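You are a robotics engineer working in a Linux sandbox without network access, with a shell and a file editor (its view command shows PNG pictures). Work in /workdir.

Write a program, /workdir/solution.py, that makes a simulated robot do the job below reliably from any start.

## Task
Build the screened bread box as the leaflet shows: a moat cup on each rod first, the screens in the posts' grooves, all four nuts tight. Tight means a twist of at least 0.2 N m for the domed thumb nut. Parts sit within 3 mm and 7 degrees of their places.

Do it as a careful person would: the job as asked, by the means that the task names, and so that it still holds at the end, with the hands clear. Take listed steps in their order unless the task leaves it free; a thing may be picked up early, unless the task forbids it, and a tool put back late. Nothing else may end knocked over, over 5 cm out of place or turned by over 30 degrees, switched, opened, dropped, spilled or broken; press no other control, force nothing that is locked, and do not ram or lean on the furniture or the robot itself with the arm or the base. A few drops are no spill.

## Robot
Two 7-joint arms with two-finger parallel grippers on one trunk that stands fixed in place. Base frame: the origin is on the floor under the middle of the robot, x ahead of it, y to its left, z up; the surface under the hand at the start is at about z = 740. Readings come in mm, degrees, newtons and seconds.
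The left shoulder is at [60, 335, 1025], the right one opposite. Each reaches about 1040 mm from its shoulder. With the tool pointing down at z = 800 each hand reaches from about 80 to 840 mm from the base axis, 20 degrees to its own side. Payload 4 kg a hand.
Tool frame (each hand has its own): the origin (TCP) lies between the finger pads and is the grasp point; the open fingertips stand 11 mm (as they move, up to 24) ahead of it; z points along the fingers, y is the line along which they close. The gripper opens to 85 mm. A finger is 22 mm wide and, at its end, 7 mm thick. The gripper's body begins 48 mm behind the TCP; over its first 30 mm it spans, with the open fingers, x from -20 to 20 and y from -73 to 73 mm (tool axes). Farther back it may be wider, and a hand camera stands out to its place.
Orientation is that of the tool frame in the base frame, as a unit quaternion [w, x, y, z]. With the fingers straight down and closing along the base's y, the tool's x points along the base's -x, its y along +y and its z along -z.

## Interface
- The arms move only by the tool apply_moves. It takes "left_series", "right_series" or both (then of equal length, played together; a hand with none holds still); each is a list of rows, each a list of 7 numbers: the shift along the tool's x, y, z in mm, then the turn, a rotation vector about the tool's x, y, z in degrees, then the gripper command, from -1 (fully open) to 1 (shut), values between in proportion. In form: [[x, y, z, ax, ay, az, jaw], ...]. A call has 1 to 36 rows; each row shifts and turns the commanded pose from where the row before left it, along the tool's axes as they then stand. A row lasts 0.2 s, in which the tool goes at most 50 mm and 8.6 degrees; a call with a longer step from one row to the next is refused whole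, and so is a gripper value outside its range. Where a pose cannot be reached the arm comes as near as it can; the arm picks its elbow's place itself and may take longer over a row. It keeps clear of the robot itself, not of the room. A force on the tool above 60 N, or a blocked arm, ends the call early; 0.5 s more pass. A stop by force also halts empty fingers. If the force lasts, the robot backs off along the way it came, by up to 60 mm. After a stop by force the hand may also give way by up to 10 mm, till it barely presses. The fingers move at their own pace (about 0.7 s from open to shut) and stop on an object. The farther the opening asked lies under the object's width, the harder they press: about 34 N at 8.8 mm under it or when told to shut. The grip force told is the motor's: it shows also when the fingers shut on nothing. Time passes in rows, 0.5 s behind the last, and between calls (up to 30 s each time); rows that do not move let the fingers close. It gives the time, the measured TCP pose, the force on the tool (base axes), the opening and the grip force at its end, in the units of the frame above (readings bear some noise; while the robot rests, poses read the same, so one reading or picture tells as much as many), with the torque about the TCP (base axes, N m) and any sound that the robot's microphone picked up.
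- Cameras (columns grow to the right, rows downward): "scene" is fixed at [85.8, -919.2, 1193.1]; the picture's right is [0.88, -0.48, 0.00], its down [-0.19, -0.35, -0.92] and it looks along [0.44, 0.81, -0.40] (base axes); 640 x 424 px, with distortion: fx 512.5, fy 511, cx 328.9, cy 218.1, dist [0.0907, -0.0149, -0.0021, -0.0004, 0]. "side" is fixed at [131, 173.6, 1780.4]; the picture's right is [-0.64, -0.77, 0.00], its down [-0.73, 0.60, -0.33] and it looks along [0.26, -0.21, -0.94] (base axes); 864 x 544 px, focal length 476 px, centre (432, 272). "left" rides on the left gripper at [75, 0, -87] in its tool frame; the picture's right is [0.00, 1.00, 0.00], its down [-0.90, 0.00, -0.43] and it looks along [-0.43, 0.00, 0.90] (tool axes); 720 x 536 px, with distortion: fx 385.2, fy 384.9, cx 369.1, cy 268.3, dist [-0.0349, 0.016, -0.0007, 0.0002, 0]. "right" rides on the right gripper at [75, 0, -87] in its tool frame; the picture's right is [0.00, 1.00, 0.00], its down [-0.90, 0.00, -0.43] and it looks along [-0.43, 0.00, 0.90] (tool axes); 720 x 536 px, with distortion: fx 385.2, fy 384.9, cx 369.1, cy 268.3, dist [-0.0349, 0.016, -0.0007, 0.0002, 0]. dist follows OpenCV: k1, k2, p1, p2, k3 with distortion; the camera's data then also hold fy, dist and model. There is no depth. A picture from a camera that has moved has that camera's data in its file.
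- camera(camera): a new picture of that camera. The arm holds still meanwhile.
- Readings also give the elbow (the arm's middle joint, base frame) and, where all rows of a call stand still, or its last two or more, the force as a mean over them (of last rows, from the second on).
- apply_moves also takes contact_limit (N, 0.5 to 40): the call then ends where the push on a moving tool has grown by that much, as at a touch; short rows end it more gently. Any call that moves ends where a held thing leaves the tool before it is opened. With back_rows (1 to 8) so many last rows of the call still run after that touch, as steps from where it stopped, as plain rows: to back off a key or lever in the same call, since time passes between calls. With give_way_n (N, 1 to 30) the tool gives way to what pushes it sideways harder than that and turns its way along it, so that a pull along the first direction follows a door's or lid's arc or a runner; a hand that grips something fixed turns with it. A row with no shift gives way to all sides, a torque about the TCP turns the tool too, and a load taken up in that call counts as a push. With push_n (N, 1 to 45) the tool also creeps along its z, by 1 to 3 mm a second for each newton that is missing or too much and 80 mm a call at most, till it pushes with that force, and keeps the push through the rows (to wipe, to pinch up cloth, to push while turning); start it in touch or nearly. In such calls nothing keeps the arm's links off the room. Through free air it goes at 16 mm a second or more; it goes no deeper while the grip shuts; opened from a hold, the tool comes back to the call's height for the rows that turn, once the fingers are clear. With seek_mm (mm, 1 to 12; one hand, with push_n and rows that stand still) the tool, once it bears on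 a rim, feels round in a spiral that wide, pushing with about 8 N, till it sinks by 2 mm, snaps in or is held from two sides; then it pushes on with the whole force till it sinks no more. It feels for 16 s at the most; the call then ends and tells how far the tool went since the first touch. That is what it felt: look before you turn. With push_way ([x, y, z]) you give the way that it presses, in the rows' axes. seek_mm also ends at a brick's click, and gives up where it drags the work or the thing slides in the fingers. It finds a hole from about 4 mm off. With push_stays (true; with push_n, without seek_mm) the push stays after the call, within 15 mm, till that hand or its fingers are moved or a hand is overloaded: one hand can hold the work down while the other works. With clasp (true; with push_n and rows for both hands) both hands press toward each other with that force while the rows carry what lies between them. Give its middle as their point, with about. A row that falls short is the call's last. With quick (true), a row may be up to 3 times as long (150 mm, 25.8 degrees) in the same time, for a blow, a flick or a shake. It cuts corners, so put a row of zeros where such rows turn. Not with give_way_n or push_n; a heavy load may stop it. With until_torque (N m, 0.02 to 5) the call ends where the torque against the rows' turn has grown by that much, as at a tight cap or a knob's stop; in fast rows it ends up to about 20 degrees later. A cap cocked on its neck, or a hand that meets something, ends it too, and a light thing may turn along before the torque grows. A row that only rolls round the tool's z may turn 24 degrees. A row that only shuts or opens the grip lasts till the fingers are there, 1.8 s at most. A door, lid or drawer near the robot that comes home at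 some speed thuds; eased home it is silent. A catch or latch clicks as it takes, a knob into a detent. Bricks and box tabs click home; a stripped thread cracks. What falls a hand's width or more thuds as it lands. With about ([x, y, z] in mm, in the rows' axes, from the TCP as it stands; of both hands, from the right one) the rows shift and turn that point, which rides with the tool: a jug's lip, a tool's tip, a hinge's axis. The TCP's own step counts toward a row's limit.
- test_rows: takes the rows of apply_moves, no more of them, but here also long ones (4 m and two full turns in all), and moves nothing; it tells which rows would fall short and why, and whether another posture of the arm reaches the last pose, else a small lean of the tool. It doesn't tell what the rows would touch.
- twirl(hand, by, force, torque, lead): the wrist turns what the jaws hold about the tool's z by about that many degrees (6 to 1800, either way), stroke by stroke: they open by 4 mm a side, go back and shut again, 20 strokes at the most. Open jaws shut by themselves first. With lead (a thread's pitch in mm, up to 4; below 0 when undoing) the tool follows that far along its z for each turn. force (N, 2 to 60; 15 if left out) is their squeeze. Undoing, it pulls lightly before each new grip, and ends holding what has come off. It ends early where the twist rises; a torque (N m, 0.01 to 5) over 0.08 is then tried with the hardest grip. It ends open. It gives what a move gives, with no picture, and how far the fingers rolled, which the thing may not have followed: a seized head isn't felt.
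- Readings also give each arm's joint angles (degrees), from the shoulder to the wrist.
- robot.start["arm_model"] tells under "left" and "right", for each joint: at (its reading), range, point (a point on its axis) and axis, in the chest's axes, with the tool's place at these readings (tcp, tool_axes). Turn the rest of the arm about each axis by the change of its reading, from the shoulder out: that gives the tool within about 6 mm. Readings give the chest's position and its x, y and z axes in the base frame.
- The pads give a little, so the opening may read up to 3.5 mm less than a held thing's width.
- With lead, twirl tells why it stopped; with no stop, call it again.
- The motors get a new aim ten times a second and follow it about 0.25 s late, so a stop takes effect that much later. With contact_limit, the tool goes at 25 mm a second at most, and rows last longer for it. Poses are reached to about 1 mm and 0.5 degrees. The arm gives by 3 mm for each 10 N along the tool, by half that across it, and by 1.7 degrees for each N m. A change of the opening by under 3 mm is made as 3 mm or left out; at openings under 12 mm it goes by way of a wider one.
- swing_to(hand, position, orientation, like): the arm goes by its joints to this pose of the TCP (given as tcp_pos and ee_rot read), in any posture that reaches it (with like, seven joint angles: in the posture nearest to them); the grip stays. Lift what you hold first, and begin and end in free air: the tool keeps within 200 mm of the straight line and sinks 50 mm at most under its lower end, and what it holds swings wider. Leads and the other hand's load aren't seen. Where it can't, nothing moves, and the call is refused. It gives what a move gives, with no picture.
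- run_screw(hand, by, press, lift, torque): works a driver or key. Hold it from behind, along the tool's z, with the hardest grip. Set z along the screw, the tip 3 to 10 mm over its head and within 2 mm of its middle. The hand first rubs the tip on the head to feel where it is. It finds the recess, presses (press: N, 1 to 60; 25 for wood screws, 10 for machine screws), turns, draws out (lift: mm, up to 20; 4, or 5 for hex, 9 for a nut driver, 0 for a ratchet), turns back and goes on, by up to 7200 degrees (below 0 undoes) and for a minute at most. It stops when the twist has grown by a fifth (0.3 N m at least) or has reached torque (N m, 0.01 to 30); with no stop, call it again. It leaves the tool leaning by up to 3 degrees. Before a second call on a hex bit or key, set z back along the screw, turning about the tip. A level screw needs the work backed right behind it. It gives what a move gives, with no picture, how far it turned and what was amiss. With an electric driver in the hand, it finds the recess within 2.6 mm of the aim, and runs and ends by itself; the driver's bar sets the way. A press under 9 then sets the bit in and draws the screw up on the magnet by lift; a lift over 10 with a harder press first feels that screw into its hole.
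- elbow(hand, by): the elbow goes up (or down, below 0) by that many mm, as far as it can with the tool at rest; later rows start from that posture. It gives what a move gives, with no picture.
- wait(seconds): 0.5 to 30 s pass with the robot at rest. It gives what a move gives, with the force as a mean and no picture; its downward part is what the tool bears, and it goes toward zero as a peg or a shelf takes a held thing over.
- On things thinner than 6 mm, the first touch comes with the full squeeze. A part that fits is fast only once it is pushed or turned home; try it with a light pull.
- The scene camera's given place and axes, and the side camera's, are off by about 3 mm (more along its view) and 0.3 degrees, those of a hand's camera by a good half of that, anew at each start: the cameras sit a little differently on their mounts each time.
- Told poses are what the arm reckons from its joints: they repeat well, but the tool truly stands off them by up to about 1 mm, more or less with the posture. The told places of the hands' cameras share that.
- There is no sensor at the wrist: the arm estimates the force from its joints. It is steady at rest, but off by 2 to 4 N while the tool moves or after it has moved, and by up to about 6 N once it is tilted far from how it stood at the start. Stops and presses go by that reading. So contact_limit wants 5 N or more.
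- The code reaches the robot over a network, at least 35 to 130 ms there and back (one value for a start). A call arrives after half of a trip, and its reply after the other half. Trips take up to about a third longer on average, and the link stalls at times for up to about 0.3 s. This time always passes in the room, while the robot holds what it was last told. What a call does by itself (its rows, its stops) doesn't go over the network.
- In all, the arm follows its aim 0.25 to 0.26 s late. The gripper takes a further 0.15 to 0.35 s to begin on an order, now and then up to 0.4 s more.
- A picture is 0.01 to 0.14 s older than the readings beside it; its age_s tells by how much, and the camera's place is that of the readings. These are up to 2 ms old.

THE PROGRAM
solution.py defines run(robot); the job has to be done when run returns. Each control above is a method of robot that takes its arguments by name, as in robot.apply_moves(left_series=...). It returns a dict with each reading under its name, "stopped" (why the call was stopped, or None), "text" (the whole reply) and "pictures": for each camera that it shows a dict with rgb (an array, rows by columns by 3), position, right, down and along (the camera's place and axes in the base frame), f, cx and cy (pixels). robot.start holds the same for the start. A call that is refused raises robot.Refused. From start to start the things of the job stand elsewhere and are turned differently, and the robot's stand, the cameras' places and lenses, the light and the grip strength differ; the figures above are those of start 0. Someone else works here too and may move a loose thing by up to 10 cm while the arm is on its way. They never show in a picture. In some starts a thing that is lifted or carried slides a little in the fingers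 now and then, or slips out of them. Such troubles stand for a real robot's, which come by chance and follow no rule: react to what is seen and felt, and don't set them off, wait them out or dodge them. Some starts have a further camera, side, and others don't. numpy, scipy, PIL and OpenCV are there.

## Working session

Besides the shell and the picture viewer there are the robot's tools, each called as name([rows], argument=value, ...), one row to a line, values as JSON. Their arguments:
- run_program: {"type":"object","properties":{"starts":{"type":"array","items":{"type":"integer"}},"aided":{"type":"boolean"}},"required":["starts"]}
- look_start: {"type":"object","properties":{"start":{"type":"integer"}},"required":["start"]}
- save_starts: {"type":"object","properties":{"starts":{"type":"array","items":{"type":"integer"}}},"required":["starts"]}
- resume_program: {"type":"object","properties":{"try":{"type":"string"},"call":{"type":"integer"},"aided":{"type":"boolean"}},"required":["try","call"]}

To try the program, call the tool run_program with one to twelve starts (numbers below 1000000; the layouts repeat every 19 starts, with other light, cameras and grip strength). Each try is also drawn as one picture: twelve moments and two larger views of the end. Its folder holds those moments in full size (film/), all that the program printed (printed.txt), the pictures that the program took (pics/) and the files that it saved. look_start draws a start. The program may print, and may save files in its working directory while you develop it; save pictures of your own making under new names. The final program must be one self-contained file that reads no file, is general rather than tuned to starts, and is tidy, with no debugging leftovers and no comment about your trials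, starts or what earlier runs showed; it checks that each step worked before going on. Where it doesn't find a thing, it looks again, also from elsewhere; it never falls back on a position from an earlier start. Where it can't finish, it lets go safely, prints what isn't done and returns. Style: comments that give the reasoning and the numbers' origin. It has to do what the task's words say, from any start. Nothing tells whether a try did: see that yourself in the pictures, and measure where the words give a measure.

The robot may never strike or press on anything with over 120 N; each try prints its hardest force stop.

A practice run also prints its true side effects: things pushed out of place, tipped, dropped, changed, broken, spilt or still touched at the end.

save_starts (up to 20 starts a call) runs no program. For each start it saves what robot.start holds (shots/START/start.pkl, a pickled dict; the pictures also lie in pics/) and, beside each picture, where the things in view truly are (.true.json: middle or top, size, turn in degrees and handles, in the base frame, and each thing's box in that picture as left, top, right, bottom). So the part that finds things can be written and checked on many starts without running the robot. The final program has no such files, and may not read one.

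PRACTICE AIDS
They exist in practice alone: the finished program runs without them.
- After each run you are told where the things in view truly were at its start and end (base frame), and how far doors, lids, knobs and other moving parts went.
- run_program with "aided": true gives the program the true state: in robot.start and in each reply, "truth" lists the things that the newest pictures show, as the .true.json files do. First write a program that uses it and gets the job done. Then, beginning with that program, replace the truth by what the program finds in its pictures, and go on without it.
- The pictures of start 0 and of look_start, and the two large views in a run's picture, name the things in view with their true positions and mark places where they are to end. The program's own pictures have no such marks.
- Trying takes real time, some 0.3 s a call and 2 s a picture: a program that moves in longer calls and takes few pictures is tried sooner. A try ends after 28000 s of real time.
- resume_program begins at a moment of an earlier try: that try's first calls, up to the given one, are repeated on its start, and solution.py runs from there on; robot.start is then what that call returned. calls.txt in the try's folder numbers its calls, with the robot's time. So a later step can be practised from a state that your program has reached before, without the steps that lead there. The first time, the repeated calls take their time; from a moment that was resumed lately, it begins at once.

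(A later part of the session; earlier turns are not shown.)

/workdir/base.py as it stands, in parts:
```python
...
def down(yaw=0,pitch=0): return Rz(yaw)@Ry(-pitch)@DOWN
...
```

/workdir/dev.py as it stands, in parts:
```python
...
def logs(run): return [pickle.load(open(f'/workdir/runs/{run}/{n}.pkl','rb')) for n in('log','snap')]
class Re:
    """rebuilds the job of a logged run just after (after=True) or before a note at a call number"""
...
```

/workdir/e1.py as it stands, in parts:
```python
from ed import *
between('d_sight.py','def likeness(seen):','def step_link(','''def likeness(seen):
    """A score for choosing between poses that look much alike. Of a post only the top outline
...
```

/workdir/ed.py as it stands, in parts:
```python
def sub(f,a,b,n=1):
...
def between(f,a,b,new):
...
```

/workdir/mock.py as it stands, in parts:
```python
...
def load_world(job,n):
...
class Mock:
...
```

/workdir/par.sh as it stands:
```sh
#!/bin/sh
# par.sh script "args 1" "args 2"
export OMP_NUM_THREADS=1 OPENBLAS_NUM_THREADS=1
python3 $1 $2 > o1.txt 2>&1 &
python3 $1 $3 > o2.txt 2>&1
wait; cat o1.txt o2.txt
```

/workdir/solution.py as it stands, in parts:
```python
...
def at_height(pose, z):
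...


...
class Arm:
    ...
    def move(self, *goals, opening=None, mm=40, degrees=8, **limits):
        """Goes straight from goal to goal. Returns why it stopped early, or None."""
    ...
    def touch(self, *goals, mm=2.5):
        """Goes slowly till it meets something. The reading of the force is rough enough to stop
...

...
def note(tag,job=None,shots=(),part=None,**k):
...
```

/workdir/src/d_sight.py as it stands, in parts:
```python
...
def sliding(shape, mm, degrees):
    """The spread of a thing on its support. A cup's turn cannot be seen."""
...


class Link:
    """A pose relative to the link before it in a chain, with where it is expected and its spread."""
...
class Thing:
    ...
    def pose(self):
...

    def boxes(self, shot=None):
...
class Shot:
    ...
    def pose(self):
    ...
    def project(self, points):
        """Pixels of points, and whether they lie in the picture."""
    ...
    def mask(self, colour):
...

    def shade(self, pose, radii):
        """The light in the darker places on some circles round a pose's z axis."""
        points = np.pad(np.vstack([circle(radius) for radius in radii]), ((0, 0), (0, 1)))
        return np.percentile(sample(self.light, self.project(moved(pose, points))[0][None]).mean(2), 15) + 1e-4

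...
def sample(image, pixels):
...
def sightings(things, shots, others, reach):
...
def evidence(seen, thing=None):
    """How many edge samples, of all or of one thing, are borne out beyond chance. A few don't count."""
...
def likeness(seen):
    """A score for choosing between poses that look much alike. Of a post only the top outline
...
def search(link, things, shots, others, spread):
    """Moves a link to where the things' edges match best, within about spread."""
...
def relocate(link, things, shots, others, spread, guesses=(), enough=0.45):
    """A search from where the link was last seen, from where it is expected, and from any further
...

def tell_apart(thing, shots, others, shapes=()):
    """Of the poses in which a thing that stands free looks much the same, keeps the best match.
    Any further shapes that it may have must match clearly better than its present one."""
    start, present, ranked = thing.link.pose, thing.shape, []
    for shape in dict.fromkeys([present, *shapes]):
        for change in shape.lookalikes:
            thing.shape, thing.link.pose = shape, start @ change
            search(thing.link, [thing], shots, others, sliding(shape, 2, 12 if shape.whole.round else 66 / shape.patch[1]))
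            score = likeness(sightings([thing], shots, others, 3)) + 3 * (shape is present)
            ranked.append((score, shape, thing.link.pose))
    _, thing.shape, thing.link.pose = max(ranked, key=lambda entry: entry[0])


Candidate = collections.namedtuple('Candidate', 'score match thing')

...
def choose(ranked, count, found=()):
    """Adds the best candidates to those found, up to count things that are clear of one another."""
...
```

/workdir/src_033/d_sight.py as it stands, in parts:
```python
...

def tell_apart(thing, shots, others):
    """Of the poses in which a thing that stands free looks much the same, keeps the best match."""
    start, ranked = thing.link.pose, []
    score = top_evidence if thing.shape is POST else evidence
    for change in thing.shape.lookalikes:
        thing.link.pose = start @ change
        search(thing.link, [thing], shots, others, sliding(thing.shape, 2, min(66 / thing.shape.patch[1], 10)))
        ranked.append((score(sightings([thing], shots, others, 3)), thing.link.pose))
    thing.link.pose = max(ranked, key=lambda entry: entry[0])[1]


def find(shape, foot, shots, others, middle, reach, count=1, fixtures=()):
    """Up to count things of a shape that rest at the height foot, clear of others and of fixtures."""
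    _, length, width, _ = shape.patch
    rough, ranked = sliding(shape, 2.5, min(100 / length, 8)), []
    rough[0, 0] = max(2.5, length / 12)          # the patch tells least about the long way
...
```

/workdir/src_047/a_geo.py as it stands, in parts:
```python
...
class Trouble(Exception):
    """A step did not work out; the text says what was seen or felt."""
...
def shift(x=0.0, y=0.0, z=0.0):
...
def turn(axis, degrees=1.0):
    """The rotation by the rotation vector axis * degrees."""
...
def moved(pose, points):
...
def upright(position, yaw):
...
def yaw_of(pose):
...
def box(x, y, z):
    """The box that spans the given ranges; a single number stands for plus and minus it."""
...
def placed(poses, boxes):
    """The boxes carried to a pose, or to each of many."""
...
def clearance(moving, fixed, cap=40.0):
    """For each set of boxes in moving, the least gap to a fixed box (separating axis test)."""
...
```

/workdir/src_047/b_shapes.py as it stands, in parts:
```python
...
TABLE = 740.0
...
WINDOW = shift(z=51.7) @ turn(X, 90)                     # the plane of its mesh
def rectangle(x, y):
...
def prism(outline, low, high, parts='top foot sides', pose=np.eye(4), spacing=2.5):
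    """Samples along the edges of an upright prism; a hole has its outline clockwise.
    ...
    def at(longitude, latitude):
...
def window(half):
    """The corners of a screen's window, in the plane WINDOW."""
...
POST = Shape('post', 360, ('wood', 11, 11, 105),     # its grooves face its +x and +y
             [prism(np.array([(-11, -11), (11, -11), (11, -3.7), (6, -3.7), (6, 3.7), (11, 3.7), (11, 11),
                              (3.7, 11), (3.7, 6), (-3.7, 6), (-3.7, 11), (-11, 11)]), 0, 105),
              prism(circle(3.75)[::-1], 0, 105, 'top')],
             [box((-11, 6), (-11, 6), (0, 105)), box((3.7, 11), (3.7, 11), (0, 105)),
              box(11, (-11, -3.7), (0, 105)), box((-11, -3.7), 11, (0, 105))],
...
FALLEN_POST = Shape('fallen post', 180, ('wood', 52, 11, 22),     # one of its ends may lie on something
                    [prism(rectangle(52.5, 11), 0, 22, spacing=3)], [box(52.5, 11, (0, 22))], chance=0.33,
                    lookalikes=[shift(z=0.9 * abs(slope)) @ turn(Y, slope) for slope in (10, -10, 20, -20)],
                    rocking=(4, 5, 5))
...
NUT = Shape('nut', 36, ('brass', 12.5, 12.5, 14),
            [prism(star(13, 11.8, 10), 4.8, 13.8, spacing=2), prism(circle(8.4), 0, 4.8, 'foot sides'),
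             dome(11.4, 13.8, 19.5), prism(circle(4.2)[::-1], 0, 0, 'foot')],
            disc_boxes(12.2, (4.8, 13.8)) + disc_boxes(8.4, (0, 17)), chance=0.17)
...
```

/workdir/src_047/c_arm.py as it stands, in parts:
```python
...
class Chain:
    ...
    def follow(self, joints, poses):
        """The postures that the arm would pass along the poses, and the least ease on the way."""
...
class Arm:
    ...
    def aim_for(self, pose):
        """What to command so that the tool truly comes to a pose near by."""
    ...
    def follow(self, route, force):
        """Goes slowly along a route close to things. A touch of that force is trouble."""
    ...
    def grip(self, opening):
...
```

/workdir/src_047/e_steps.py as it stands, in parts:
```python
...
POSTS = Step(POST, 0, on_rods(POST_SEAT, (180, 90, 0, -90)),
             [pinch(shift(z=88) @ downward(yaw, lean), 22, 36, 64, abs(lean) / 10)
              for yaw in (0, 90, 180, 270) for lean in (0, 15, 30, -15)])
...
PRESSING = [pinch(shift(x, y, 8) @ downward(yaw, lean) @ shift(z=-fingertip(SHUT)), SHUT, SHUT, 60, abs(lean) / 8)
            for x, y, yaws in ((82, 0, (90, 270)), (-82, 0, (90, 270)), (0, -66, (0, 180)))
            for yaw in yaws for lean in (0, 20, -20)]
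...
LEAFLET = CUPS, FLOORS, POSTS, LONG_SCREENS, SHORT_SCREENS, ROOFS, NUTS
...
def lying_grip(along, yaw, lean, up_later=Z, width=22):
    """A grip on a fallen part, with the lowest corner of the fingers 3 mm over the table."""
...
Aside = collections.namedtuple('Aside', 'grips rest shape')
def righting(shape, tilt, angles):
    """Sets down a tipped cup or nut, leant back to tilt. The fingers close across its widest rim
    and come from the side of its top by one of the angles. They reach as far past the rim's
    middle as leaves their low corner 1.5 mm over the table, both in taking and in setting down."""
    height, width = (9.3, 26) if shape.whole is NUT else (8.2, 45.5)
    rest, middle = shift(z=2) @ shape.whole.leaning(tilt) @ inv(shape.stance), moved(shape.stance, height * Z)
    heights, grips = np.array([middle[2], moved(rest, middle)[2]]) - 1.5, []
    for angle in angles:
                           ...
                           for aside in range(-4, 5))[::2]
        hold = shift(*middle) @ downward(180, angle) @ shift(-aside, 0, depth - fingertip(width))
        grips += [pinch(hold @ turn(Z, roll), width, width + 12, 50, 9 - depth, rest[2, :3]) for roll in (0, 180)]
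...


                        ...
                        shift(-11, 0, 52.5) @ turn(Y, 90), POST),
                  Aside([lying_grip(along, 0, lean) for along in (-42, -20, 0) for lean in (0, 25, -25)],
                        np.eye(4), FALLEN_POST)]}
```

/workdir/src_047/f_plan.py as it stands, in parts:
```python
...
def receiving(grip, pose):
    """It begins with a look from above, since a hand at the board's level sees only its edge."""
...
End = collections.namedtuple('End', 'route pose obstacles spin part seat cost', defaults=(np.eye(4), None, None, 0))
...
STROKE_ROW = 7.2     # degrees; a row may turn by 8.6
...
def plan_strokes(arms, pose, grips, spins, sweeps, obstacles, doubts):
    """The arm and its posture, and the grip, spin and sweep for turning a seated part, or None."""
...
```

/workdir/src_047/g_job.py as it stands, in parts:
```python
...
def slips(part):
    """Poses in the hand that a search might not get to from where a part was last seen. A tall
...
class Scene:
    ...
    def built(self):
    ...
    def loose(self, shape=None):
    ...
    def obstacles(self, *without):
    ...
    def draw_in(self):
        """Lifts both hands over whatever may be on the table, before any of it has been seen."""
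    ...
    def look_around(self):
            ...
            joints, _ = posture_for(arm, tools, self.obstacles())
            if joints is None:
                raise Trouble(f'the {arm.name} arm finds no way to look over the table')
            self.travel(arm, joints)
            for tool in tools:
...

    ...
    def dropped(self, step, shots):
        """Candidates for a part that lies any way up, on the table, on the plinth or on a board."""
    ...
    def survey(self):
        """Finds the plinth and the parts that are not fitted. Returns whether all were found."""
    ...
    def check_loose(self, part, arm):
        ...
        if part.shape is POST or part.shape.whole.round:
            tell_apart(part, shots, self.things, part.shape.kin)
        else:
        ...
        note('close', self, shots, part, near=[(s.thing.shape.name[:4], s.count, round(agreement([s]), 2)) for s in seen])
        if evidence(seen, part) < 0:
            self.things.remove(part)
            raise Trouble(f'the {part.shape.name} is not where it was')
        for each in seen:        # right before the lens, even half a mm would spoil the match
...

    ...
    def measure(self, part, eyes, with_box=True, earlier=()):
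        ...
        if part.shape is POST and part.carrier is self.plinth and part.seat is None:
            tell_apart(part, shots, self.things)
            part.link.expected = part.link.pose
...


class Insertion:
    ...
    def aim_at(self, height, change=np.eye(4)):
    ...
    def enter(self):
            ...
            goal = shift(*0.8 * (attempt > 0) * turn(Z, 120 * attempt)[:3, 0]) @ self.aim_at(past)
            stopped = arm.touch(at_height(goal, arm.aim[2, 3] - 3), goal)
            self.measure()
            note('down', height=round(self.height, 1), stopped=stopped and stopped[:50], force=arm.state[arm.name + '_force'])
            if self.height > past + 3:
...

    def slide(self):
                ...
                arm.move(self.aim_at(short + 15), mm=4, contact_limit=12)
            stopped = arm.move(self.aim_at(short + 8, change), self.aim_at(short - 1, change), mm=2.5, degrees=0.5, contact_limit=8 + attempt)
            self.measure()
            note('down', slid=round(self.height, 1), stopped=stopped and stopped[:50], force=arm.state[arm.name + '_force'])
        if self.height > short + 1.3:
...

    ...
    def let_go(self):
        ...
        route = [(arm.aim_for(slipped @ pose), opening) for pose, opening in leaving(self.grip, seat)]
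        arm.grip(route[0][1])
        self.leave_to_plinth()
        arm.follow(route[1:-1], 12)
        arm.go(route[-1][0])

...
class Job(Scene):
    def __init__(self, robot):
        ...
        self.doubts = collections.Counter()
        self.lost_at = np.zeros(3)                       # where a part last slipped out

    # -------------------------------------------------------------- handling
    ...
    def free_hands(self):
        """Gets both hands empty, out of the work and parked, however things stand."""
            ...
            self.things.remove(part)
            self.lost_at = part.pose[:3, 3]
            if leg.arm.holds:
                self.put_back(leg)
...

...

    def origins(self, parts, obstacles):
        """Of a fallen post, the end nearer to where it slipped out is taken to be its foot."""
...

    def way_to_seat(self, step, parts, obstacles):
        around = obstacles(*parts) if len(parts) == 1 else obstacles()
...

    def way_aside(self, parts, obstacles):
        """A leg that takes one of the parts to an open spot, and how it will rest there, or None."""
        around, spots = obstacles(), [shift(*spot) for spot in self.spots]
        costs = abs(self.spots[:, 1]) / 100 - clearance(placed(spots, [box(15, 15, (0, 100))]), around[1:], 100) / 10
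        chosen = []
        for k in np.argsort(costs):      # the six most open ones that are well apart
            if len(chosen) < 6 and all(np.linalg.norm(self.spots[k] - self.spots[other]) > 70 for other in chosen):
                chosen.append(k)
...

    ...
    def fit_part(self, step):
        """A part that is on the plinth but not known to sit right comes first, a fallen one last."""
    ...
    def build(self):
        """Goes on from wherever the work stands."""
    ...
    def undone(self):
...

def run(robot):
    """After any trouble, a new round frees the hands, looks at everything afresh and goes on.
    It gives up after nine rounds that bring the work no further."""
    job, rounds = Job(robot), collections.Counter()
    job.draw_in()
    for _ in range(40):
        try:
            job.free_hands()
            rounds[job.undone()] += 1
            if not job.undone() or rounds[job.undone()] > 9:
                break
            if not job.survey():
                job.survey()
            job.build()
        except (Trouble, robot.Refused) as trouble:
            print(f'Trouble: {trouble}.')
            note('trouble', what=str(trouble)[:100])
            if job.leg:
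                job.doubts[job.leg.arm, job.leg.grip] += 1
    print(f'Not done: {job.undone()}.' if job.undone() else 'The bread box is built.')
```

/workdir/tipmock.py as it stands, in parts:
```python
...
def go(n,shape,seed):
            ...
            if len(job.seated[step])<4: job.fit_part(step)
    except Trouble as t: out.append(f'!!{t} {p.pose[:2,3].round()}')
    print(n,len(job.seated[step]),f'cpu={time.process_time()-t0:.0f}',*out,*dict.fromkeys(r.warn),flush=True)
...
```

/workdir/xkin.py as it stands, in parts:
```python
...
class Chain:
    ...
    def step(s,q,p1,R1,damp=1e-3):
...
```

```bash
cd /workdir; cat > e2.py <<'E'
from ed import *
between('d_sight.py','def tell_apart(','Candidate =','''def tell_apart(thing, shots, others):
    """Of the poses in which a thing that stands free looks much the same, keeps the best match.
    Another way to lie must match clearly better than its present one."""
    start, present, ranked = thing.link.pose, thing.shape, []
    for shape in present.kin:
        spread = sliding(shape, 2, 12 if shape.whole.round else 66 / shape.patch[1])
        for change in shape.lookalikes:
            thing.shape, thing.link.pose = shape, start @ change
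            search(thing.link, [thing], shots, others, spread)
            score = likeness(sightings([thing], shots, others, 3)) + 3 * (shape is present)
            ranked.append((score, shape, thing.link.pose))
    _, thing.shape, thing.link.pose = max(ranked, key=lambda entry: entry[0])


''')
sub('g_job.py','tell_apart(part, shots, self.things, part.shape.kin)','tell_apart(part, shots, self.things)')
sub('d_sight.py','''    def shade(self, pose, radii):''','''    def share_in_colour(self, thing):
        """How much of a small thing's place has its colour, a little way in from its edges."""
        points = moved(thing.pose, thing.shape.edges[:, 0])
        pixels, _ = self.project(0.7 * points + 0.3 * points.mean(0))
        return sample(self.mask(thing.shape.patch[0]), pixels[None]).mean()

    def shade(self, pose, radii):''')
E
python e2.py; cat > colchk.py <<'E'
from dev import *
for n in map(int,sys.argv[1:]):
    run=f'047_start{n}'; L,S=logs(run); out=[]
    for s in [s for s in S if s['tag']=='close' and s['part'] is not None and s['things'][s['part']][0][:3]=='nut'][:9]:
        r=Re(run,s['call'],tag='close'); p=r.part; tell_apart(p,r.shots,r.job.things); a=r.shots[0].share_in_colour(p); P=p.link.pose; b=[]
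        for k in range(4):
            p.link.pose=shift(*12*turn(Z,90*k)[:3,0])@P; b.append(r.shots[0].share_in_colour(p))
        out.append(f'{a:.2f}/{max(b):.2f}')
    for s in [s for s in S if s['tag']=='survey'][:1]:
        r=Re(run,s['call'],tag='survey'); t0=time.process_time()
        for t in r.job.loose():
            sh=t.shape; tell_apart(t,r.shots,r.job.things)
            if t.shape is not sh: out.append('!!'+t.shape.name)
        out.append(f'cpu{time.process_time()-t0:.0f}')
    print(n,*out,flush=True)
E
sh par.sh colchk.py "76 77 78 79 80 81" "82 83 84 85 86 87"; sed -n 1,200p mock.py
```

```text
76 0.00/0.11 0.92/0.48 0.92/0.57 0.92/0.67 0.93/0.47 cpu30
77 0.94/0.43 0.89/0.65 0.95/0.46 0.87/0.44 cpu26
78 0.95/0.62 0.93/0.42 0.95/0.63 0.85/0.43 cpu36
79 0.97/0.47 0.96/0.42 0.98/0.46 0.95/0.68 cpu36
80 0.94/0.56 0.93/0.46 0.96/0.44 0.90/0.70 cpu35
81 0.93/0.79 0.93/0.47 0.96/0.69 0.91/0.57 cpu32
82 0.94/0.43 0.98/0.66 0.95/0.44 0.99/0.44 cpu32
83 0.96/0.56 0.93/0.44 0.93/0.49 0.95/0.62 0.86/0.73 0.85/0.75 0.75/0.65 0.77/0.62 0.85/0.76 cpu35
84 0.97/0.63 0.98/0.45 0.97/0.44 0.98/0.57 cpu41
85 0.95/0.49 0.93/0.59 1.00/0.78 0.96/0.43 cpu35
86 0.94/0.58 0.90/0.59 0.95/0.62 0.91/0.43 0.92/0.67 0.83/0.50 0.91/0.71 0.91/0.70 0.94/0.66 cpu36
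87 0.86/0.66 0.97/0.63 0.94/0.50 0.00/0.00 0.90/0.57 0.93/0.52 0.95/0.58 cpu35
"""kinematic mock: perfect vision, no contacts; reports planning failures, joint limits and near misses"""
import dev
from dev import *
VERB=os.environ.get('V')
W={**pickle.load(open('worlds1.pkl','rb')),**pickle.load(open('worlds2.pkl','rb'))}
if os.path.exists('w3.pkl'): W.update(pickle.load(open('w3.pkl','rb')))
def load_world(job,n):
    T,F=W[n]; job.things=[Thing(SH[k],p,sliding(SH[k],1,1)) for k,p in T]; job.plinth=job.things[0]; job.fixtures=dict(F); job.spots=pickle.load(open('spots.pkl','rb'))[n]
class Mock:
    class Refused(Exception): pass
    def __init__(s,n):
        from lib_dev import start
        s.start=start(n%19); s.st=dict(s.start); s.time=0; s.job=None; s.warn=[]; s.what=''; s.part=None
        s.A={k:Arm(None,k,s.st) for k in('left','right')}; s.cmd={k:a.pose for k,a in s.A.items()}
        for k,a in s.A.items(): s.set(k,a.joints); s.cmd[k]=a.pose
        s.start=dict(s.st); s.n=0
    def set(s,k,q):
        P=s.A[k].chain.forward(q[None])[0][0]; x,y,z,w=Rotation.from_matrix(P[:3,:3]).as_quat()
        s.st.update({k+'_joint angles':q.tolist(),k+'_tcp_pos':P[:3,3].tolist(),k+'_ee_rot':[w,x,y,z]})
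    def reply(s,stopped=None): return dict(s.st,stopped=stopped)
    def check(s,k,Q,kind):
        j=s.job
        if j is None or j.plinth is None: return
        a=[a for a in j.arms if a.name==k][0]; Q=np.array(Q); P=a.chain.forward(Q)[0]
        ob=np.concatenate([*j.fixtures.values(),solid(t for t in j.things if t.carrier is not a and (t is not s.part or kind=='swing'))])
        H=placed(P,hand_boxes(s.st[k+'_width']))
        g=min(clearance(H[:,4:],ob).min(),clearance(a.chain.links(Q),ob).min())
        o=min(clearance(H,a.other.boxes()).min(),clearance(a.chain.links(Q),a.other.boxes()).min())
        e=a.chain.ease(Q).min()
        if VERB and g<0: k2=int(np.argmin([min(clearance(H[:,4:],b[None]).min(),clearance(a.chain.links(Q),b[None]).min()) for b in ob])); print("HIT",P[0][:3,3],P[-1][:3,3],tilt_of(P[-1]),ob[k2][[0,4]].round().tolist(),[round(clearance(H[:,i:i+1],ob[k2][None]).min()) for i in range(len(H[0]))])
        if g<(8 if kind=='swing' else 1.5) or o<10 or e<2: s.warn.append(f'[{s.what} {k[0]} {kind} gap{g:.0f} arm{o:.0f} ease{e:.0f}]')
    def apply_moves(s,**kw):
        k='left' if 'left_series' in kw else 'right'; rows=kw[k+'_series']; a=s.A[k]; q=a.joints[None]; Q=[]
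        assert 0<len(rows)<=36
        for r in rows:
            assert np.linalg.norm(r[:3])<=50 and np.linalg.norm(r[3:6])<=8.6 and abs(r[6])<=1,r
            s.cmd[k]=s.cmd[k]@nudged(np.eye(4),np.array(r[:6]))
            for _ in range(4): q,m=a.chain.toward(q,s.cmd[k]); q=np.clip(q,*a.chain.range.T)
            Q.append(q[0]); s.time+=max(.2,np.linalg.norm(r[:3])/25*('contact_limit' in kw))
        w=(1-rows[-1][6])*42.5
        s.st[k+'_width']=max(w,s.thick) if w<1 else w
        s.set(k,q[0]); s.time+=.7; s.check(k,Q,'move')
        if 'until_torque' in kw:
            s.n+=1
            if s.n%20>16: return s.reply('torque')
        return s.reply()
    def swing_to(s,hand,position,orientation,like):
        q0=s.A[hand].joints; s.check(hand,np.linspace(q0,like,30),'swing')
        s.set(hand,np.array(like)); s.cmd[hand]=s.A[hand].pose; s.time+=7; return s.reply()
def play_(n):
    r=Mock(n); job=Job(r); r.job=job; r.thick=0; out=[]; t0=time.process_time()
    def note(tag,*a,**k):
        if VERB: print(tag,k)
        if tag=='way':
            r.what=f"{k['what'][:5]}{k.get('seat','')}"; out.append(f"{r.what}:{k['arm'][0]}{k.get('worth',k.get('grip'))}")
        if tag=='no viewpoint': out.append('(blind)')
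    dev.note=note
    def survey():
        job.look_around()
        if job.plinth is None: load_world(job,n)
        return True
    job.survey=survey; job.check_loose=lambda *a:True
    def measure(part,eyes,**k):
        if 'earlier' in k and part.shape is NUT: part.link.pose=shift(z=-1.5)@part.link.pose
        r.time+=.3*len(eyes); return True
    job.measure=measure
    for a in job.arms: a.look=lambda:None
    take=job.take
    def take_(leg,*a): r.thick=leg.grip.width; r.part=leg.origin.part; return take(leg,*a)
    job.take=take_
    tighten=job.tighten
    def tighten_(k): r.part=job.seated[NUTS][k]; r.thick=25; r.n=0; tighten(k)
    job.tighten=tighten_
    square=job.square
    def square_(p): r.part=p; r.thick=31; p.link.pose=p.seat@turn(Z,5); n=len(out); square(p); len(out)==n and out.append('NOSQUARE')
    job.square=square_
    job.draw_in(); job.free_hands(); job.survey()
    for _ in range(20):
        try: job.build(); break
        except Trouble as t:
            out.append(f'!!{t}'); todo=[s for s in LEAFLET if len(job.seated[s])<len(s.seats)]
            if todo:
                step=todo[0]; parts=[p for p in job.things if p.shape is step.shape and p not in job.seated[step].values()]
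                seat=[k for k in range(len(step.seats)) if k not in job.seated[step]][0]
                p=parts[0] if parts else Thing(step.shape,np.eye(4),np.eye(6))
                out.append(str(p.pose[:2,3].round()))
                p.carrier=job.plinth; p.link=Link(step.seats[seat],np.eye(6)); job.seated[step][seat]=p; p.seat=p.link.pose
            else: job.tight.add([k for k in (0,2,1,3) if k not in job.tight][0])
            for a in job.arms: r.set(a.name,HOME); r.cmd[a.name]=r.A[a.name].pose; a.state.update(r.st); a.aim=a.pose; a.link=Link(a.pose,TOOL_SPREAD)
    job.free_hands()
    short=[o for o in out if not o.startswith(('cup','post','long','short','nut')) or 'None' in o] if not os.environ.get('A') else out
    print(n,f't={r.time:.0f} cpu={time.process_time()-t0:.0f}',*short,*dict.fromkeys(r.warn),flush=True)
if __name__=='__main__':
    for n in map(int,sys.argv[1:]): play_(n)
```

```bash
cd /workdir; cat > e3.py <<'E'
from ed import *
sub('g_job.py','''        if evidence(seen, part) < 0:
            self.things.remove(part)
            raise Trouble(f'the {part.shape.name} is not where it was')''','''        # In a blurred picture, dull brass on the table has hardly any edges. Its colour still shows.
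        if evidence(seen, part) < 0 and not (part.shape.whole is NUT and shots[0].share_in_colour(part) > 0.7):
            self.things.remove(part)
            raise Trouble(f'the {part.shape.name} is not where it was')''')
sub('g_job.py','''        self.lost_at = np.zeros(3)                       # where a part last slipped out
''','''        self.feet = []                                   # where posts had their feet as they left a hand
''')
sub('g_job.py','''            self.lost_at = part.pose[:3, 3]
''','''            self.note_foot(part)
''')
sub('g_job.py','''        arm.grip(route[0][1])
        part.shape, part.carrier = aside.shape, None
''','''        arm.grip(route[0][1])
        self.note_foot(part)
        part.shape, part.carrier = aside.shape, None
''')
between('g_job.py','    def origins(self','    def way_to_seat','''    def note_foot(self, part):
        if part.shape.whole is POST:
            self.feet.append(moved(part.pose, 52.5 * X * (part.shape is FALLEN_POST))[:2])

    def foot_ahead(self, pose):
        """Whether a fallen post in this pose has its foot toward +x. Its ends look alike, but a
        post that topples keeps its foot nearer than its top to where that came down."""
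        ways = [foot - pose[:2, 3] for foot in self.feet]
        return not ways or min(ways, key=np.linalg.norm) @ pose[:2, 0] > 0

    def origins(self, parts, obstacles):
        return [End(taking, part.pose @ spin, obstacles(part), spin, part) for part in parts for spin in part.spins
                if part.shape is not FALLEN_POST or self.foot_ahead(part.pose @ spin)]

''')
sub('e_steps.py','''Aside([lying_grip(along, 0, lean) for along in (-42, -20, 0) for lean in (0, 25, -25)],
                        np.eye(4), FALLEN_POST)]}''','''Aside([lying_grip(along, yaw, lean) for along in (-42, -20, 0, 20, 42) for yaw in (0, 180)
                         for lean in (0, 25, -25)], np.eye(4), FALLEN_POST)]}''')
E
python e3.py; cat > postmock.py <<'E'
from mock import *
def go(n,seed):
    r=Mock(n); job=Job(r); r.job=job; r.thick=0; out=[]; t0=time.process_time(); rng=np.random.default_rng(seed)
    dev.note=lambda tag,*a,**k: tag=='way' and out.append(f"{k['what'][:4]}:{k['arm'][0]}{k.get('worth')}")
    job.check_loose=lambda *a:True; job.measure=lambda *a,**k:True
    for a in job.arms: a.look=lambda:None
    take=job.take
    def take_(leg,*a): r.thick=leg.grip.width; r.part=leg.origin.part; return take(leg,*a)
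    job.take=take_
    job.draw_in(); job.free_hands(); load_world(job,n); step=POSTS
    for s in LEAFLET[:LEAFLET.index(step)+1]:
        for k,p in enumerate(list(rng.permutation(job.loose(s.shape)))[:len(s.seats)-(s is step)]):
            p.carrier=job.plinth; p.link=Link(s.seats[k],np.eye(6)); job.seated[s][k]=p; p.seat=p.link.pose
    p=job.loose(step.shape)[0]; p.shape=FALLEN_POST; at=p.pose[:3,3]; job.feet=[at[:2].copy()]
    for _ in range(50):
        yaw=rng.uniform(0,360); p.link=Link(upright(at+rng.uniform(60,120)*turn(Z,yaw)[:3,0],yaw),np.eye(6))
        if clearance(p.boxes()[None],job.obstacles(p)[1:])[0]>0 and p.pose[0,3]>240: break
    out.append(f'{p.pose[:2,3].round()}{yaw:.0f}')
    try:
        for _ in range(6):
            if len(job.seated[step])<4: job.fit_part(step)
    except Trouble as t: out.append(f'!!{t} {p.pose[:2,3].round()}')
    print(n,len(job.seated[step]),f'cpu={time.process_time()-t0:.0f}',*out,*dict.fromkeys(r.warn),flush=True)
for n in map(int,sys.argv[1:]):
    for seed in (0,1): go(n,n*7+seed)
E
timeout 560 sh par.sh postmock.py "0 1 2 3 4 5 6 7 8" "9 10 11 12 13 14 15 16 17 18"
```

```text
0 4 cpu=2 [ 398. -383.]293 fall:r-39 post:r-22
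0 4 cpu=4 [338. -63.]112 fall:l-15 post:r-38
1 4 cpu=10 [ 313. -264.]168 fall:l-24 fall:l-10 post:l-16
1 4 cpu=5 [ 300. -284.]284 fall:r-20 post:l-12
2 4 cpu=16 [ 313. -264.]197 fall:l-21 fall:l-28 post:l-17
2 4 cpu=5 [ 385. -237.]124 fall:l-8 post:r-38
3 4 cpu=6 [ 437. -342.]243 fall:r-20 post:l-6
3 4 cpu=6 [ 375. -348.]235 fall:r-32 post:l-19
4 4 cpu=5 [ 409. -145.]119 fall:l-3 post:r-21
4 4 cpu=6 [ 467. -239.]95 fall:l-2 post:l-16
5 4 cpu=2 [ 258. -204.]163 fall:l-21 post:l-20
5 4 cpu=5 [ 315. -372.]246 fall:r-31 post:r-13
6 4 cpu=7 [ 447. -367.]251 fall:r-17 post:r-22
6 4 cpu=7 [ 367. -503.]211 fall:r-25 post:r-21
7 4 cpu=7 [ 385. -402.]225 fall:r-31 post:r-18
7 4 cpu=3 [ 529. -345.]350 fall:r-27 post:r-23
8 4 cpu=7 [ 434. -179.]261 fall:r-11 post:l-6
8 4 cpu=4 [ 371. -106.]155 fall:l-2 post:l-14
9 4 cpu=3 [ 331. -187.]182 fall:l-10 post:l-21
9 4 cpu=2 [ 380. -346.]225 fall:r-43 post:l-24
10 4 cpu=2 [ 597. -353.]347 fall:r-32 post:l-15
10 4 cpu=5 [ 447. -385.]229 fall:r-24 post:l-15
11 4 cpu=7 [ 321. -197.]115 fall:l-7 post:r-28 post:l-21
11 4 cpu=4 [ 359. -181.]306 fall:r-29 post:l-14
12 3 cpu=31 [ 531. -215.]234 fall:r-4 post:r-5 post:l-3 post:r-5 post:l-3 post:r-5
12 3 cpu=35 [ 479. -371.]172 fall:r-19 post:r-5 post:l-3 post:r-5 post:l-3 post:r-5
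13 4 cpu=7 [ 376. -205.]105 fall:l-6 post:r-39
13 4 cpu=7 [ 399. -202.]120 fall:l-5 post:l-23
14 4 cpu=6 [375. -83.]101 fall:l-4 post:r-20
14 4 cpu=3 [ 453. -215.]350 fall:r-29 post:r-16
15 4 cpu=14 [343.  25.]74 fall:l-16 fall:l-9 post:l-23
15 4 cpu=5 [ 380. -308.]69 fall:l-25 post:l-13
16 4 cpu=10 [ 505. -221.]6 fall:l-18 fall:r-22 post:r-9
16 4 cpu=7 [ 378. -470.]220 fall:r-23 post:r-20
17 4 cpu=8 [ 407. -272.]242 fall:r-28 post:l-17
17 4 cpu=7 [ 408. -384.]235 fall:r-20 post:l-15
18 4 cpu=13 [ 407. -240.]37 fall:r-33 fall:l-20 fall:l-13 post:r-47
18 4 cpu=6 [ 259. -322.]211 fall:l-21 fall:l-19 post:l-14
```

```bash
cd /workdir; A=1 python mock.py 12 | cut -c1-700; cat > t.py <<'E'
from mock import *
n=12; r=Mock(n); job=Job(r); r.job=job; r.thick=0
job.draw_in(); job.free_hands(); load_world(job,n); step=POSTS
print(job.plinth.pose[:3,3],yaw_of(job.plinth.pose))
for free in range(4):
  load_world(job,n); job.seated={s:{} for s in LEAFLET}
  for s in LEAFLET[:3]:
    ps=job.loose(s.shape)
    for k in range(len(s.seats)):
        if s is step and k==free: continue
        p=ps.pop(); p.carrier=job.plinth; p.link=Link(s.seats[k],np.eye(6)); job.seated[s][k]=p; p.seat=p.link.pose
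  p=job.loose(POST)[0]; row=[]
  for xy in (330,0),(330,-200),(400,-300):
    for yaw in (0,90,180,270):
        p.link=Link(upright((*xy,TABLE),yaw),np.eye(6)); w=job.way_to_seat(step,[p],job.obstacles); row.append(w and f'{w[0].arm.name[0]}{w[0].worth:.0f}')
  print(free,(job.plinth.pose@step.seats[free])[:2,3],row)
E
python t.py
```

```text
12 t=2613 cpu=68 cup3:l-1 cup0:l-3 cup2:r-4 cup1:l-9 floorNone:l-8 over:r-14 post1:r-7 post2:r-7 post0:r-10 postNone:r-4 post3:l-15 long 1:l-12 long 0:l-29 short1:l-14 short0:r-17 squar:l4 squar:r1 squar:l1 squar:r4 roof0:r-16 nut1:r-2 nut2:l-2 nut0:r-4 nut3:r-9 strok0:r4 strok2:l0 strok1:r0 strok3:l4
[660.75  -1.18 740.22] -89.98744372209781
0 [730.86 -91.17] ['r-27', 'r-16', 'r-16', 'r-25', 'r-24', 'r-38', 'r-31', 'r-28', 'r-22', 'r-27', 'r-22', 'r-27']
1 [590.86 -91.2 ] ['r-8', 'r-9', 'r-18', 'r-14', 'l-5', 'r-21', 'r-21', 'l-12', 'l-9', 'r-14', 'r-20', 'r-15']
2 [590.82  88.8 ] ['l-14', 'l-18', 'l-9', 'l-8', 'l-18', 'l-25', 'l-7', 'l-6', 'r-22', 'r-25', 'r-21', 'l-10']
3 [730.82  88.83] ['l-25', 'l-16', 'l-16', 'l-27', 'l-38', 'l-16', 'l-20', None, None, 'l-29', 'l-23', None]
```

```bash
cd /workdir; cat > e4.py <<'E'
from ed import *
sub('g_job.py','''        self.feet = []  ''','''        self.laid_at = []                                # where parts have been set aside
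        self.feet = []  ''')
sub('g_job.py','''        self.note_foot(part)
        part.shape, part.carrier = aside.shape, None
''','''        self.note_foot(part)
        self.laid_at.append(leg.goal.pose[:2, 3])
        part.shape, part.carrier = aside.shape, None
''')
sub('g_job.py','''        costs = abs(self.spots[:, 1]) / 100 - clearance(placed(spots, [box(15, 15, (0, 100))]), around[1:], 100) / 10
''','''        costs = abs(self.spots[:, 1]) / 100 - clearance(placed(spots, [box(15, 15, (0, 100))]), around[1:], 100) / 10
        for place in self.laid_at:       # a part must not go to and fro between spots that lead nowhere
            costs += 10 * (np.linalg.norm(self.spots[:, :2] - place, axis=1) < 70)
''')
E
python e4.py; (timeout 500 python postmock.py 12 18 1 2 11; python mock.py 12 5) > o1.txt 2>&1 & timeout 500 python tipmock.py 0 3 7 10 12 15 > o2.txt 2>&1; wait; cut -c1-230 o1.txt o2.txt
```

```text
12 4 cpu=11 [ 531. -215.]234 fall:r-4 post:l-6 post:l-23
12 4 cpu=10 [ 479. -371.]172 fall:r-19 post:l-6 post:l-23
18 4 cpu=12 [ 407. -240.]37 fall:r-33 fall:l-20 fall:l-13 post:r-47
18 4 cpu=6 [ 259. -322.]211 fall:l-21 fall:l-19 post:l-14
1 4 cpu=13 [ 313. -264.]168 fall:l-24 fall:l-10 post:l-17
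1 4 cpu=6 [ 300. -284.]284 fall:r-20 post:l-12
2 4 cpu=20 [ 313. -264.]197 fall:l-21 fall:l-28 post:l-17
2 4 cpu=7 [ 385. -237.]124 fall:l-8 post:r-38
11 4 cpu=9 [ 321. -197.]115 fall:l-7 post:r-28 post:l-21
11 4 cpu=4 [ 359. -181.]306 fall:r-29 post:l-14
12 t=2613 cpu=66 floorNone:l-8 over:r-14 postNone:r-4 squar:l4 squar:r1 squar:l1 squar:r4 roof0:r-16 strok0:r4 strok2:l0 strok1:r0 strok3:l4
5 t=2445 cpu=55 cupNone:l-12 floor0:l-11 squar:r6 squar:r1 squar:l0 squar:l0 roof0:r-20 strok0:r0 strok2:l0 strok1:r0 strok3:l2
0 4 cpu=4 nut on edge:l-10 nut:l-11
0 4 cpu=3 nut on its side:l-13 nut:l-10
0 4 cpu=7 nut upside down:l-13 nut on its side:l-16 nut on edge:l-9 nut:l-7
3 4 cpu=5 nut on edge:l-11 nut on edge:l-3 nut:l-9
3 4 cpu=5 nut on its side:r-16 nut on its side:l-23 nut:l-5
3 4 cpu=7 nut upside down:l-8 nut on its side:r-18 nut:r-4
7 4 cpu=5 nut on edge:l-8 nut:l-5
7 4 cpu=7 nut on its side:l-6 nut on edge:l-6 nut:l-11
7 4 cpu=7 nut upside down:l-12 nut on its side:r-14 nut:r-5
10 4 cpu=3 nut on edge:l-10 nut:l-8
10 4 cpu=3 nut on its side:r-14 nut:l-7
10 4 cpu=7 nut upside down:l-15 nut on its side:r-24 nut:r-3
12 4 cpu=7 nut on edge:r-1 nut on edge:r-2 nut:l-6
12 4 cpu=4 nut on its side:r-10 nut:l-5
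12 4 cpu=7 nut upside down:r-6 nut on its side:l-4 nut:l-5
15 4 cpu=3 nut on edge:r-10 nut:l-9
15 4 cpu=5 nut on its side:r-16 nut on its side:r-17 nut:r-6
15 4 cpu=6 nut upside down:r-16 nut on its side:r-26 nut:l-6
```

```bash
cd /workdir; cat > finalize.py <<'E'
"""Writes solution.py from src/ without the development notes."""
import ast,glob
text=''.join(open(f).read() for f in sorted(glob.glob('src/*.py'))); lines=text.split('\n'); drop=set()
for n in ast.walk(ast.parse(text)):
    if isinstance(n,ast.Expr) and isinstance(n.value,ast.Call) and getattr(n.value.func,'id','')=='note': drop|=set(range(n.lineno-1,n.end_lineno))
out='\n'.join(l for i,l in enumerate(lines) if i not in drop); ast.parse(out); open('solution.py','w').write(out)
for i,l in enumerate(out.split('\n'),1):
    if len(l)>120: print(i,len(l),l.strip()[:150])
print(len(out.split('\n')),'lines')
E
cat > e5.py <<'E'
from ed import *
G='g_job.py'
sub(G,'''        if joints is None:
            note('no viewpoint')
''','''        note('view', found=joints is not None)
''')
sub(G,'''            stopped = arm.touch(at_height(goal''','''            arm.touch(at_height(goal''')
sub(G,'''height=round(self.height, 1), stopped=stopped and stopped[:50], ''','''height=round(self.height, 1), ''')
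sub(G,'''            stopped = arm.move(self.aim_at(short + 8, change), self.aim_at(short - 1, change), mm=2.5, degrees=0.5, contact_limit=8 + attempt)
''','''            arm.move(self.aim_at(short + 8, change), self.aim_at(short - 1, change),
                     mm=2.5, degrees=0.5, contact_limit=8 + attempt)
''')
sub(G,'''slid=round(self.height, 1), stopped=stopped and stopped[:50], ''','''slid=round(self.height, 1), ''')
E
python e5.py; python finalize.py; python -m pyflakes solution.py 2>&1 | head; python -m pycodestyle --version 2>&1 | head -1
```

```text
283 121 [prism(rectangle(half, 3), 0, 104, spacing=4), prism(window(half)[::-1], -3, 3, 'top foot', WINDOW, 6)],
1177 133 depth, aside = max((min(9, *(heights - 11 * abs(np.sin(leans)) + aside * np.sin(leans)) / np.cos(leans)), -abs(aside), aside)
1331 122 ranked.append((cost + abs(360 * long_way - angle) / 40, (arm, grip, origin, goal, long_way), take, place))
1614 121 self.things += found if len(found) == missing else choose(ranked + self.dropped(step, shots), missing, found)
1679 123 relocate(part.link, [part], shots, self.things, part.link.spread, slips(part) if part.carrier in self.arms else [])
1928 127 arm.follow([(arm.aim_for(pose), opening) for pose, opening in receiving(leg.grip, part.pose @ leg.origin.spin)[1:]], 8)
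2017 125 goals = [End(functools.partial(placing, short=step.short), self.plinth.pose @ seat @ spin, around, spin, seat=number)
2018 123 for number, seat in enumerate(step.seats) if number not in self.seated[step] for spin in step.shape.spins]
2067 121 helps = self.way_aside(parts, cleared) or parts[0].shape is step.shape and self.way_to_seat(step, parts, cleared)
2100 121 plan = plan_strokes(self.arms, roof.pose, PRESSING, [np.eye(4)], [STROKE_ROW], self.obstacles(roof), self.doubts)
2239 lines
python3.13: No module named pyflakes
python3.13: No module named pycodestyle
```

```bash
cd /workdir; cat > e6.py <<'E'
from ed import *
G='g_job.py'
sub('b_shapes.py','''                 [prism(rectangle(half, 3), 0, 104, spacing=4), prism(window(half)[::-1], -3, 3, 'top foot', WINDOW, 6)],
''','''                 [prism(rectangle(half, 3), 0, 104, spacing=4),
                  prism(window(half)[::-1], -3, 3, 'top foot', WINDOW, 6)],
''')
between('e_steps.py','        depth, aside = max(','        hold = shift(*middle)','''        sines, cosines = np.sin(leans), np.cos(leans)
        depths = {aside: min(9, *(heights - 11 * abs(sines) + aside * sines) / cosines)
                  for aside in (0, 1, -1, 2, -2, 3, -3, 4, -4)}
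        aside, depth = max(depths.items(), key=lambda entry: entry[1])
''')
sub('f_plan.py','''                ranked.append((cost + abs(360 * long_way - angle) / 40, (arm, grip, origin, goal, long_way), take, place))
''','''                cost += abs(360 * long_way - angle) / 40
                ranked.append((cost, (arm, grip, origin, goal, long_way), take, place))
''')
sub(G,'''            self.things += found if len(found) == missing else choose(ranked + self.dropped(step, shots), missing, found)
''','''            if len(found) < missing:
                found = choose(ranked + self.dropped(step, shots), missing, found)
            self.things += found
''')
sub(G,'''        relocate(part.link, [part], shots, self.things, part.link.spread, slips(part) if part.carrier in self.arms else [])
''','''        guesses = slips(part) if part.carrier in self.arms else []
        relocate(part.link, [part], shots, self.things, part.link.spread, guesses)
''')
sub(G,'''        arm.follow([(arm.aim_for(pose), opening) for pose, opening in receiving(leg.grip, part.pose @ leg.origin.spin)[1:]], 8)
''','''        route = receiving(leg.grip, part.pose @ leg.origin.spin)
        arm.follow([(arm.aim_for(pose), opening) for pose, opening in route[1:]], 8)
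''')
sub(G,'''        goals = [End(functools.partial(placing, short=step.short), self.plinth.pose @ seat @ spin, around, spin, seat=number)
                 for number, seat in enumerate(step.seats) if number not in self.seated[step] for spin in step.shape.spins]
''','''        route = functools.partial(placing, short=step.short)
        goals = [End(route, self.plinth.pose @ seat @ spin, around, spin, seat=number)
                 for number, seat in enumerate(step.seats) if number not in self.seated[step]
                 for spin in step.shape.spins]
''')
sub(G,'''        helps = self.way_aside(parts, cleared) or parts[0].shape is step.shape and self.way_to_seat(step, parts, cleared)
''','''        helps = self.way_aside(parts, cleared) \\
            or parts[0].shape is step.shape and self.way_to_seat(step, parts, cleared)
''')
sub(G,'''        plan = plan_strokes(self.arms, roof.pose, PRESSING, [np.eye(4)], [STROKE_ROW], self.obstacles(roof), self.doubts)
''','''        plan = plan_strokes(self.arms, roof.pose, PRESSING, [np.eye(4)], [STROKE_ROW],
                            self.obstacles(roof), self.doubts)
''')
between(G,'def run(robot):',None,'''def run(robot):
    """After any trouble, a new round frees the hands, looks at everything afresh and goes on.
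    It gives up after nine rounds that bring the work no further, or after forty in all."""
    job, rounds = Job(robot), collections.Counter()
    job.draw_in()
    for tries_left in range(45, 0, -1):      # the last five are only for freeing the hands
        try:
            job.free_hands()
            rounds[job.undone()] += 1
            if not job.undone() or rounds[job.undone()] > 9 or tries_left <= 5:
                break
            if not job.survey():
                job.survey()
            job.build()
        except (Trouble, robot.Refused) as trouble:
            print(f'Trouble: {trouble}.')
            note('trouble', what=str(trouble)[:100])
            if job.leg:
                job.doubts[job.leg.arm, job.leg.grip] += 1
    print(f'Not done: {job.undone()}.' if job.undone() else 'The bread box is built.')
''')
E
python e6.py; python finalize.py; cat > t.py <<'E'
import glob,os,numpy as np
def load(d):
    g={'note':lambda *a,**k:None}
    for f in sorted(glob.glob(d+'/*.py')): exec(open(f).read(),g)
    return g
a,b=load('src_047'),load('src')
for (k,x),(k2,y) in zip(a['SET_ASIDE'].items(),b['SET_ASIDE'].items()):
    print(k.name,[len(p.grips)==len(q.grips) and all(np.allclose(g.hold,h.hold) for g,h in zip(p.grips,q.grips)) for p,q in zip(x,y)],end='; ')
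import re,collections
c=collections.Counter()
for f in sorted(glob.glob('runs/03[03]_*/notes.txt')+glob.glob('runs/047_*/notes.txt')+glob.glob('runs/029_*/notes.txt')):
    last=None
    for l in open(f):
        m=re.search(r' way what=(.*?) arm',l)
        if m and m[1]!='over': last=m[1]
        if ' trouble ' in l and ('left the tool' in l or 'slipped' in l): c[last]+=1
print(c)
E
python t.py
```

```text
2251 lines
cup [True]; cup on its side [True, True]; cup upside down [True, True]; nut [True]; nut on edge [True, True, True]; nut on its side [True, True, True, True]; nut upside down [True, True]; post [True]; fallen post [True, False]; Counter({'nut': 11, 'cup': 9, 'post': 6, 'short screen': 2, 'long screen': 1, 'nut upside down': 1})
```

```bash
cd /workdir; cat > lint.py <<'E'
import ast,re,collections
s=open('solution.py').read(); t=ast.parse(s)
words=collections.Counter(re.findall(r'[A-Za-z_]\w*',s))
for n in ast.walk(t):
    if isinstance(n,(ast.FunctionDef,ast.ClassDef)) and words[n.name]<2 and not n.name.startswith('__') and n.name!='run': print('unused def',n.name)
    if isinstance(n,ast.FunctionDef):
        st={x.id for x in ast.walk(n) if isinstance(x,ast.Name) and isinstance(x.ctx,ast.Store)}|{a.arg for a in n.args.args}
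        ld={x.id for x in ast.walk(n) if isinstance(x,ast.Name) and isinstance(x.ctx,ast.Load)}
        u=st-ld-{'_','self'}
        if u: print('unused in',n.name,u)
    if isinstance(n,ast.Attribute) and isinstance(n.ctx,ast.Store) and words[n.attr]<2: print('attr',n.attr)
for n in t.body:
    if isinstance(n,ast.Assign):
        for x in ast.walk(n):
            if isinstance(x,ast.Name) and isinstance(x.ctx,ast.Store) and words[x.id]<2: print('const',x.id)
print('note' , re.findall(r'\bnote\(',s), re.findall(r'open\(|pickle|truth',s))
import builtins
g={}; exec(compile(s,'solution.py','exec'),g)
import symtable
def walk(tb):
    for sy in tb.get_symbols():
        if sy.is_global() and sy.is_referenced() and sy.get_name() not in g and not hasattr(builtins,sy.get_name()): print('undefined',sy.get_name(),tb.get_name())
    for c in tb.get_children(): walk(c)
walk(symtable.symtable(s,'s','exec'))
E
python lint.py; grep -n -i 'start \|trial\|tried\|run [0-9]\|earlier' solution.py | grep '#\|"""' | cut -c1-150; timeout 400 sh par.sh mock.py "13 15" "17 18" | cut -c1-250; python t2.py 047_start83:722 047_start86:801 2>&1 | tail -5 | cut -c1-400
```

```text
note [] []
undefined rod top
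undefined x top
undefined y top
undefined s top
undefined angle top
undefined slope top
undefined yaw top
undefined lean top
undefined roll top
undefined beyond top
undefined height top
undefined yaws top
undefined step top
undefined way top
104:    """Poses on the straight way from start to end, at most mm and degrees apart."""
1256:    """Poses from start to end at the height of the higher one, turning the short way round or the long."""
1676:        arms in eyes and any earlier shots. Returns whether it was seen."""
1734:        sight that was tried before."""
13 t=2439 cpu=57 floor0:l-7 squar:r8 squar:r1 squar:l1 squar:l0 roof0:r-17 strok0:r2 strok2:l0 strok1:r0 strok3:l0
15 t=2460 cpu=57 cupNone:l-11 floor0:l-26 squar:r6 squar:r1 squar:l1 squar:l0 roof0:r-20 strok0:r0 strok2:l0 strok1:r0 strok3:l0
17 t=2458 cpu=63 floor0:l-11 postNone:l-8 squar:r2 squar:r1 squar:l1 squar:l2 roof0:r-13 strok0:r2 strok2:l0 strok1:r0 strok3:l2
18 t=2513 cpu=71 postNone:r-18 floorNone:l-15 over:r5 over:l-8 squar:r0 squar:r0 squar:l0 squar:l0 roof0:r-27 strok0:r0 strok2:l0 strok1:r0 strok3:l0
047_start83:722 722 True 21s NEW [('nut on its side', [442.0, 146.0, 740.0], -45, 2, 0.33)] GONE [('nut', [442.0, 146.0, 741.0])]
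047_start86:801 801 True 18s NEW [('nut on its side', [401.0, 71.0, 740.0], -106, 2, 0.47)] GONE [('nut', [401.0, 71.0, 741.0])]
```

```bash
cd /workdir; rm -rf src_048; cp -r src src_048; python finalize.py; cp solution.py final_048.txt; md5sum solution.py
```

```text
2251 lines
105f83fc6a6104aeaafef1269313c161  solution.py
```

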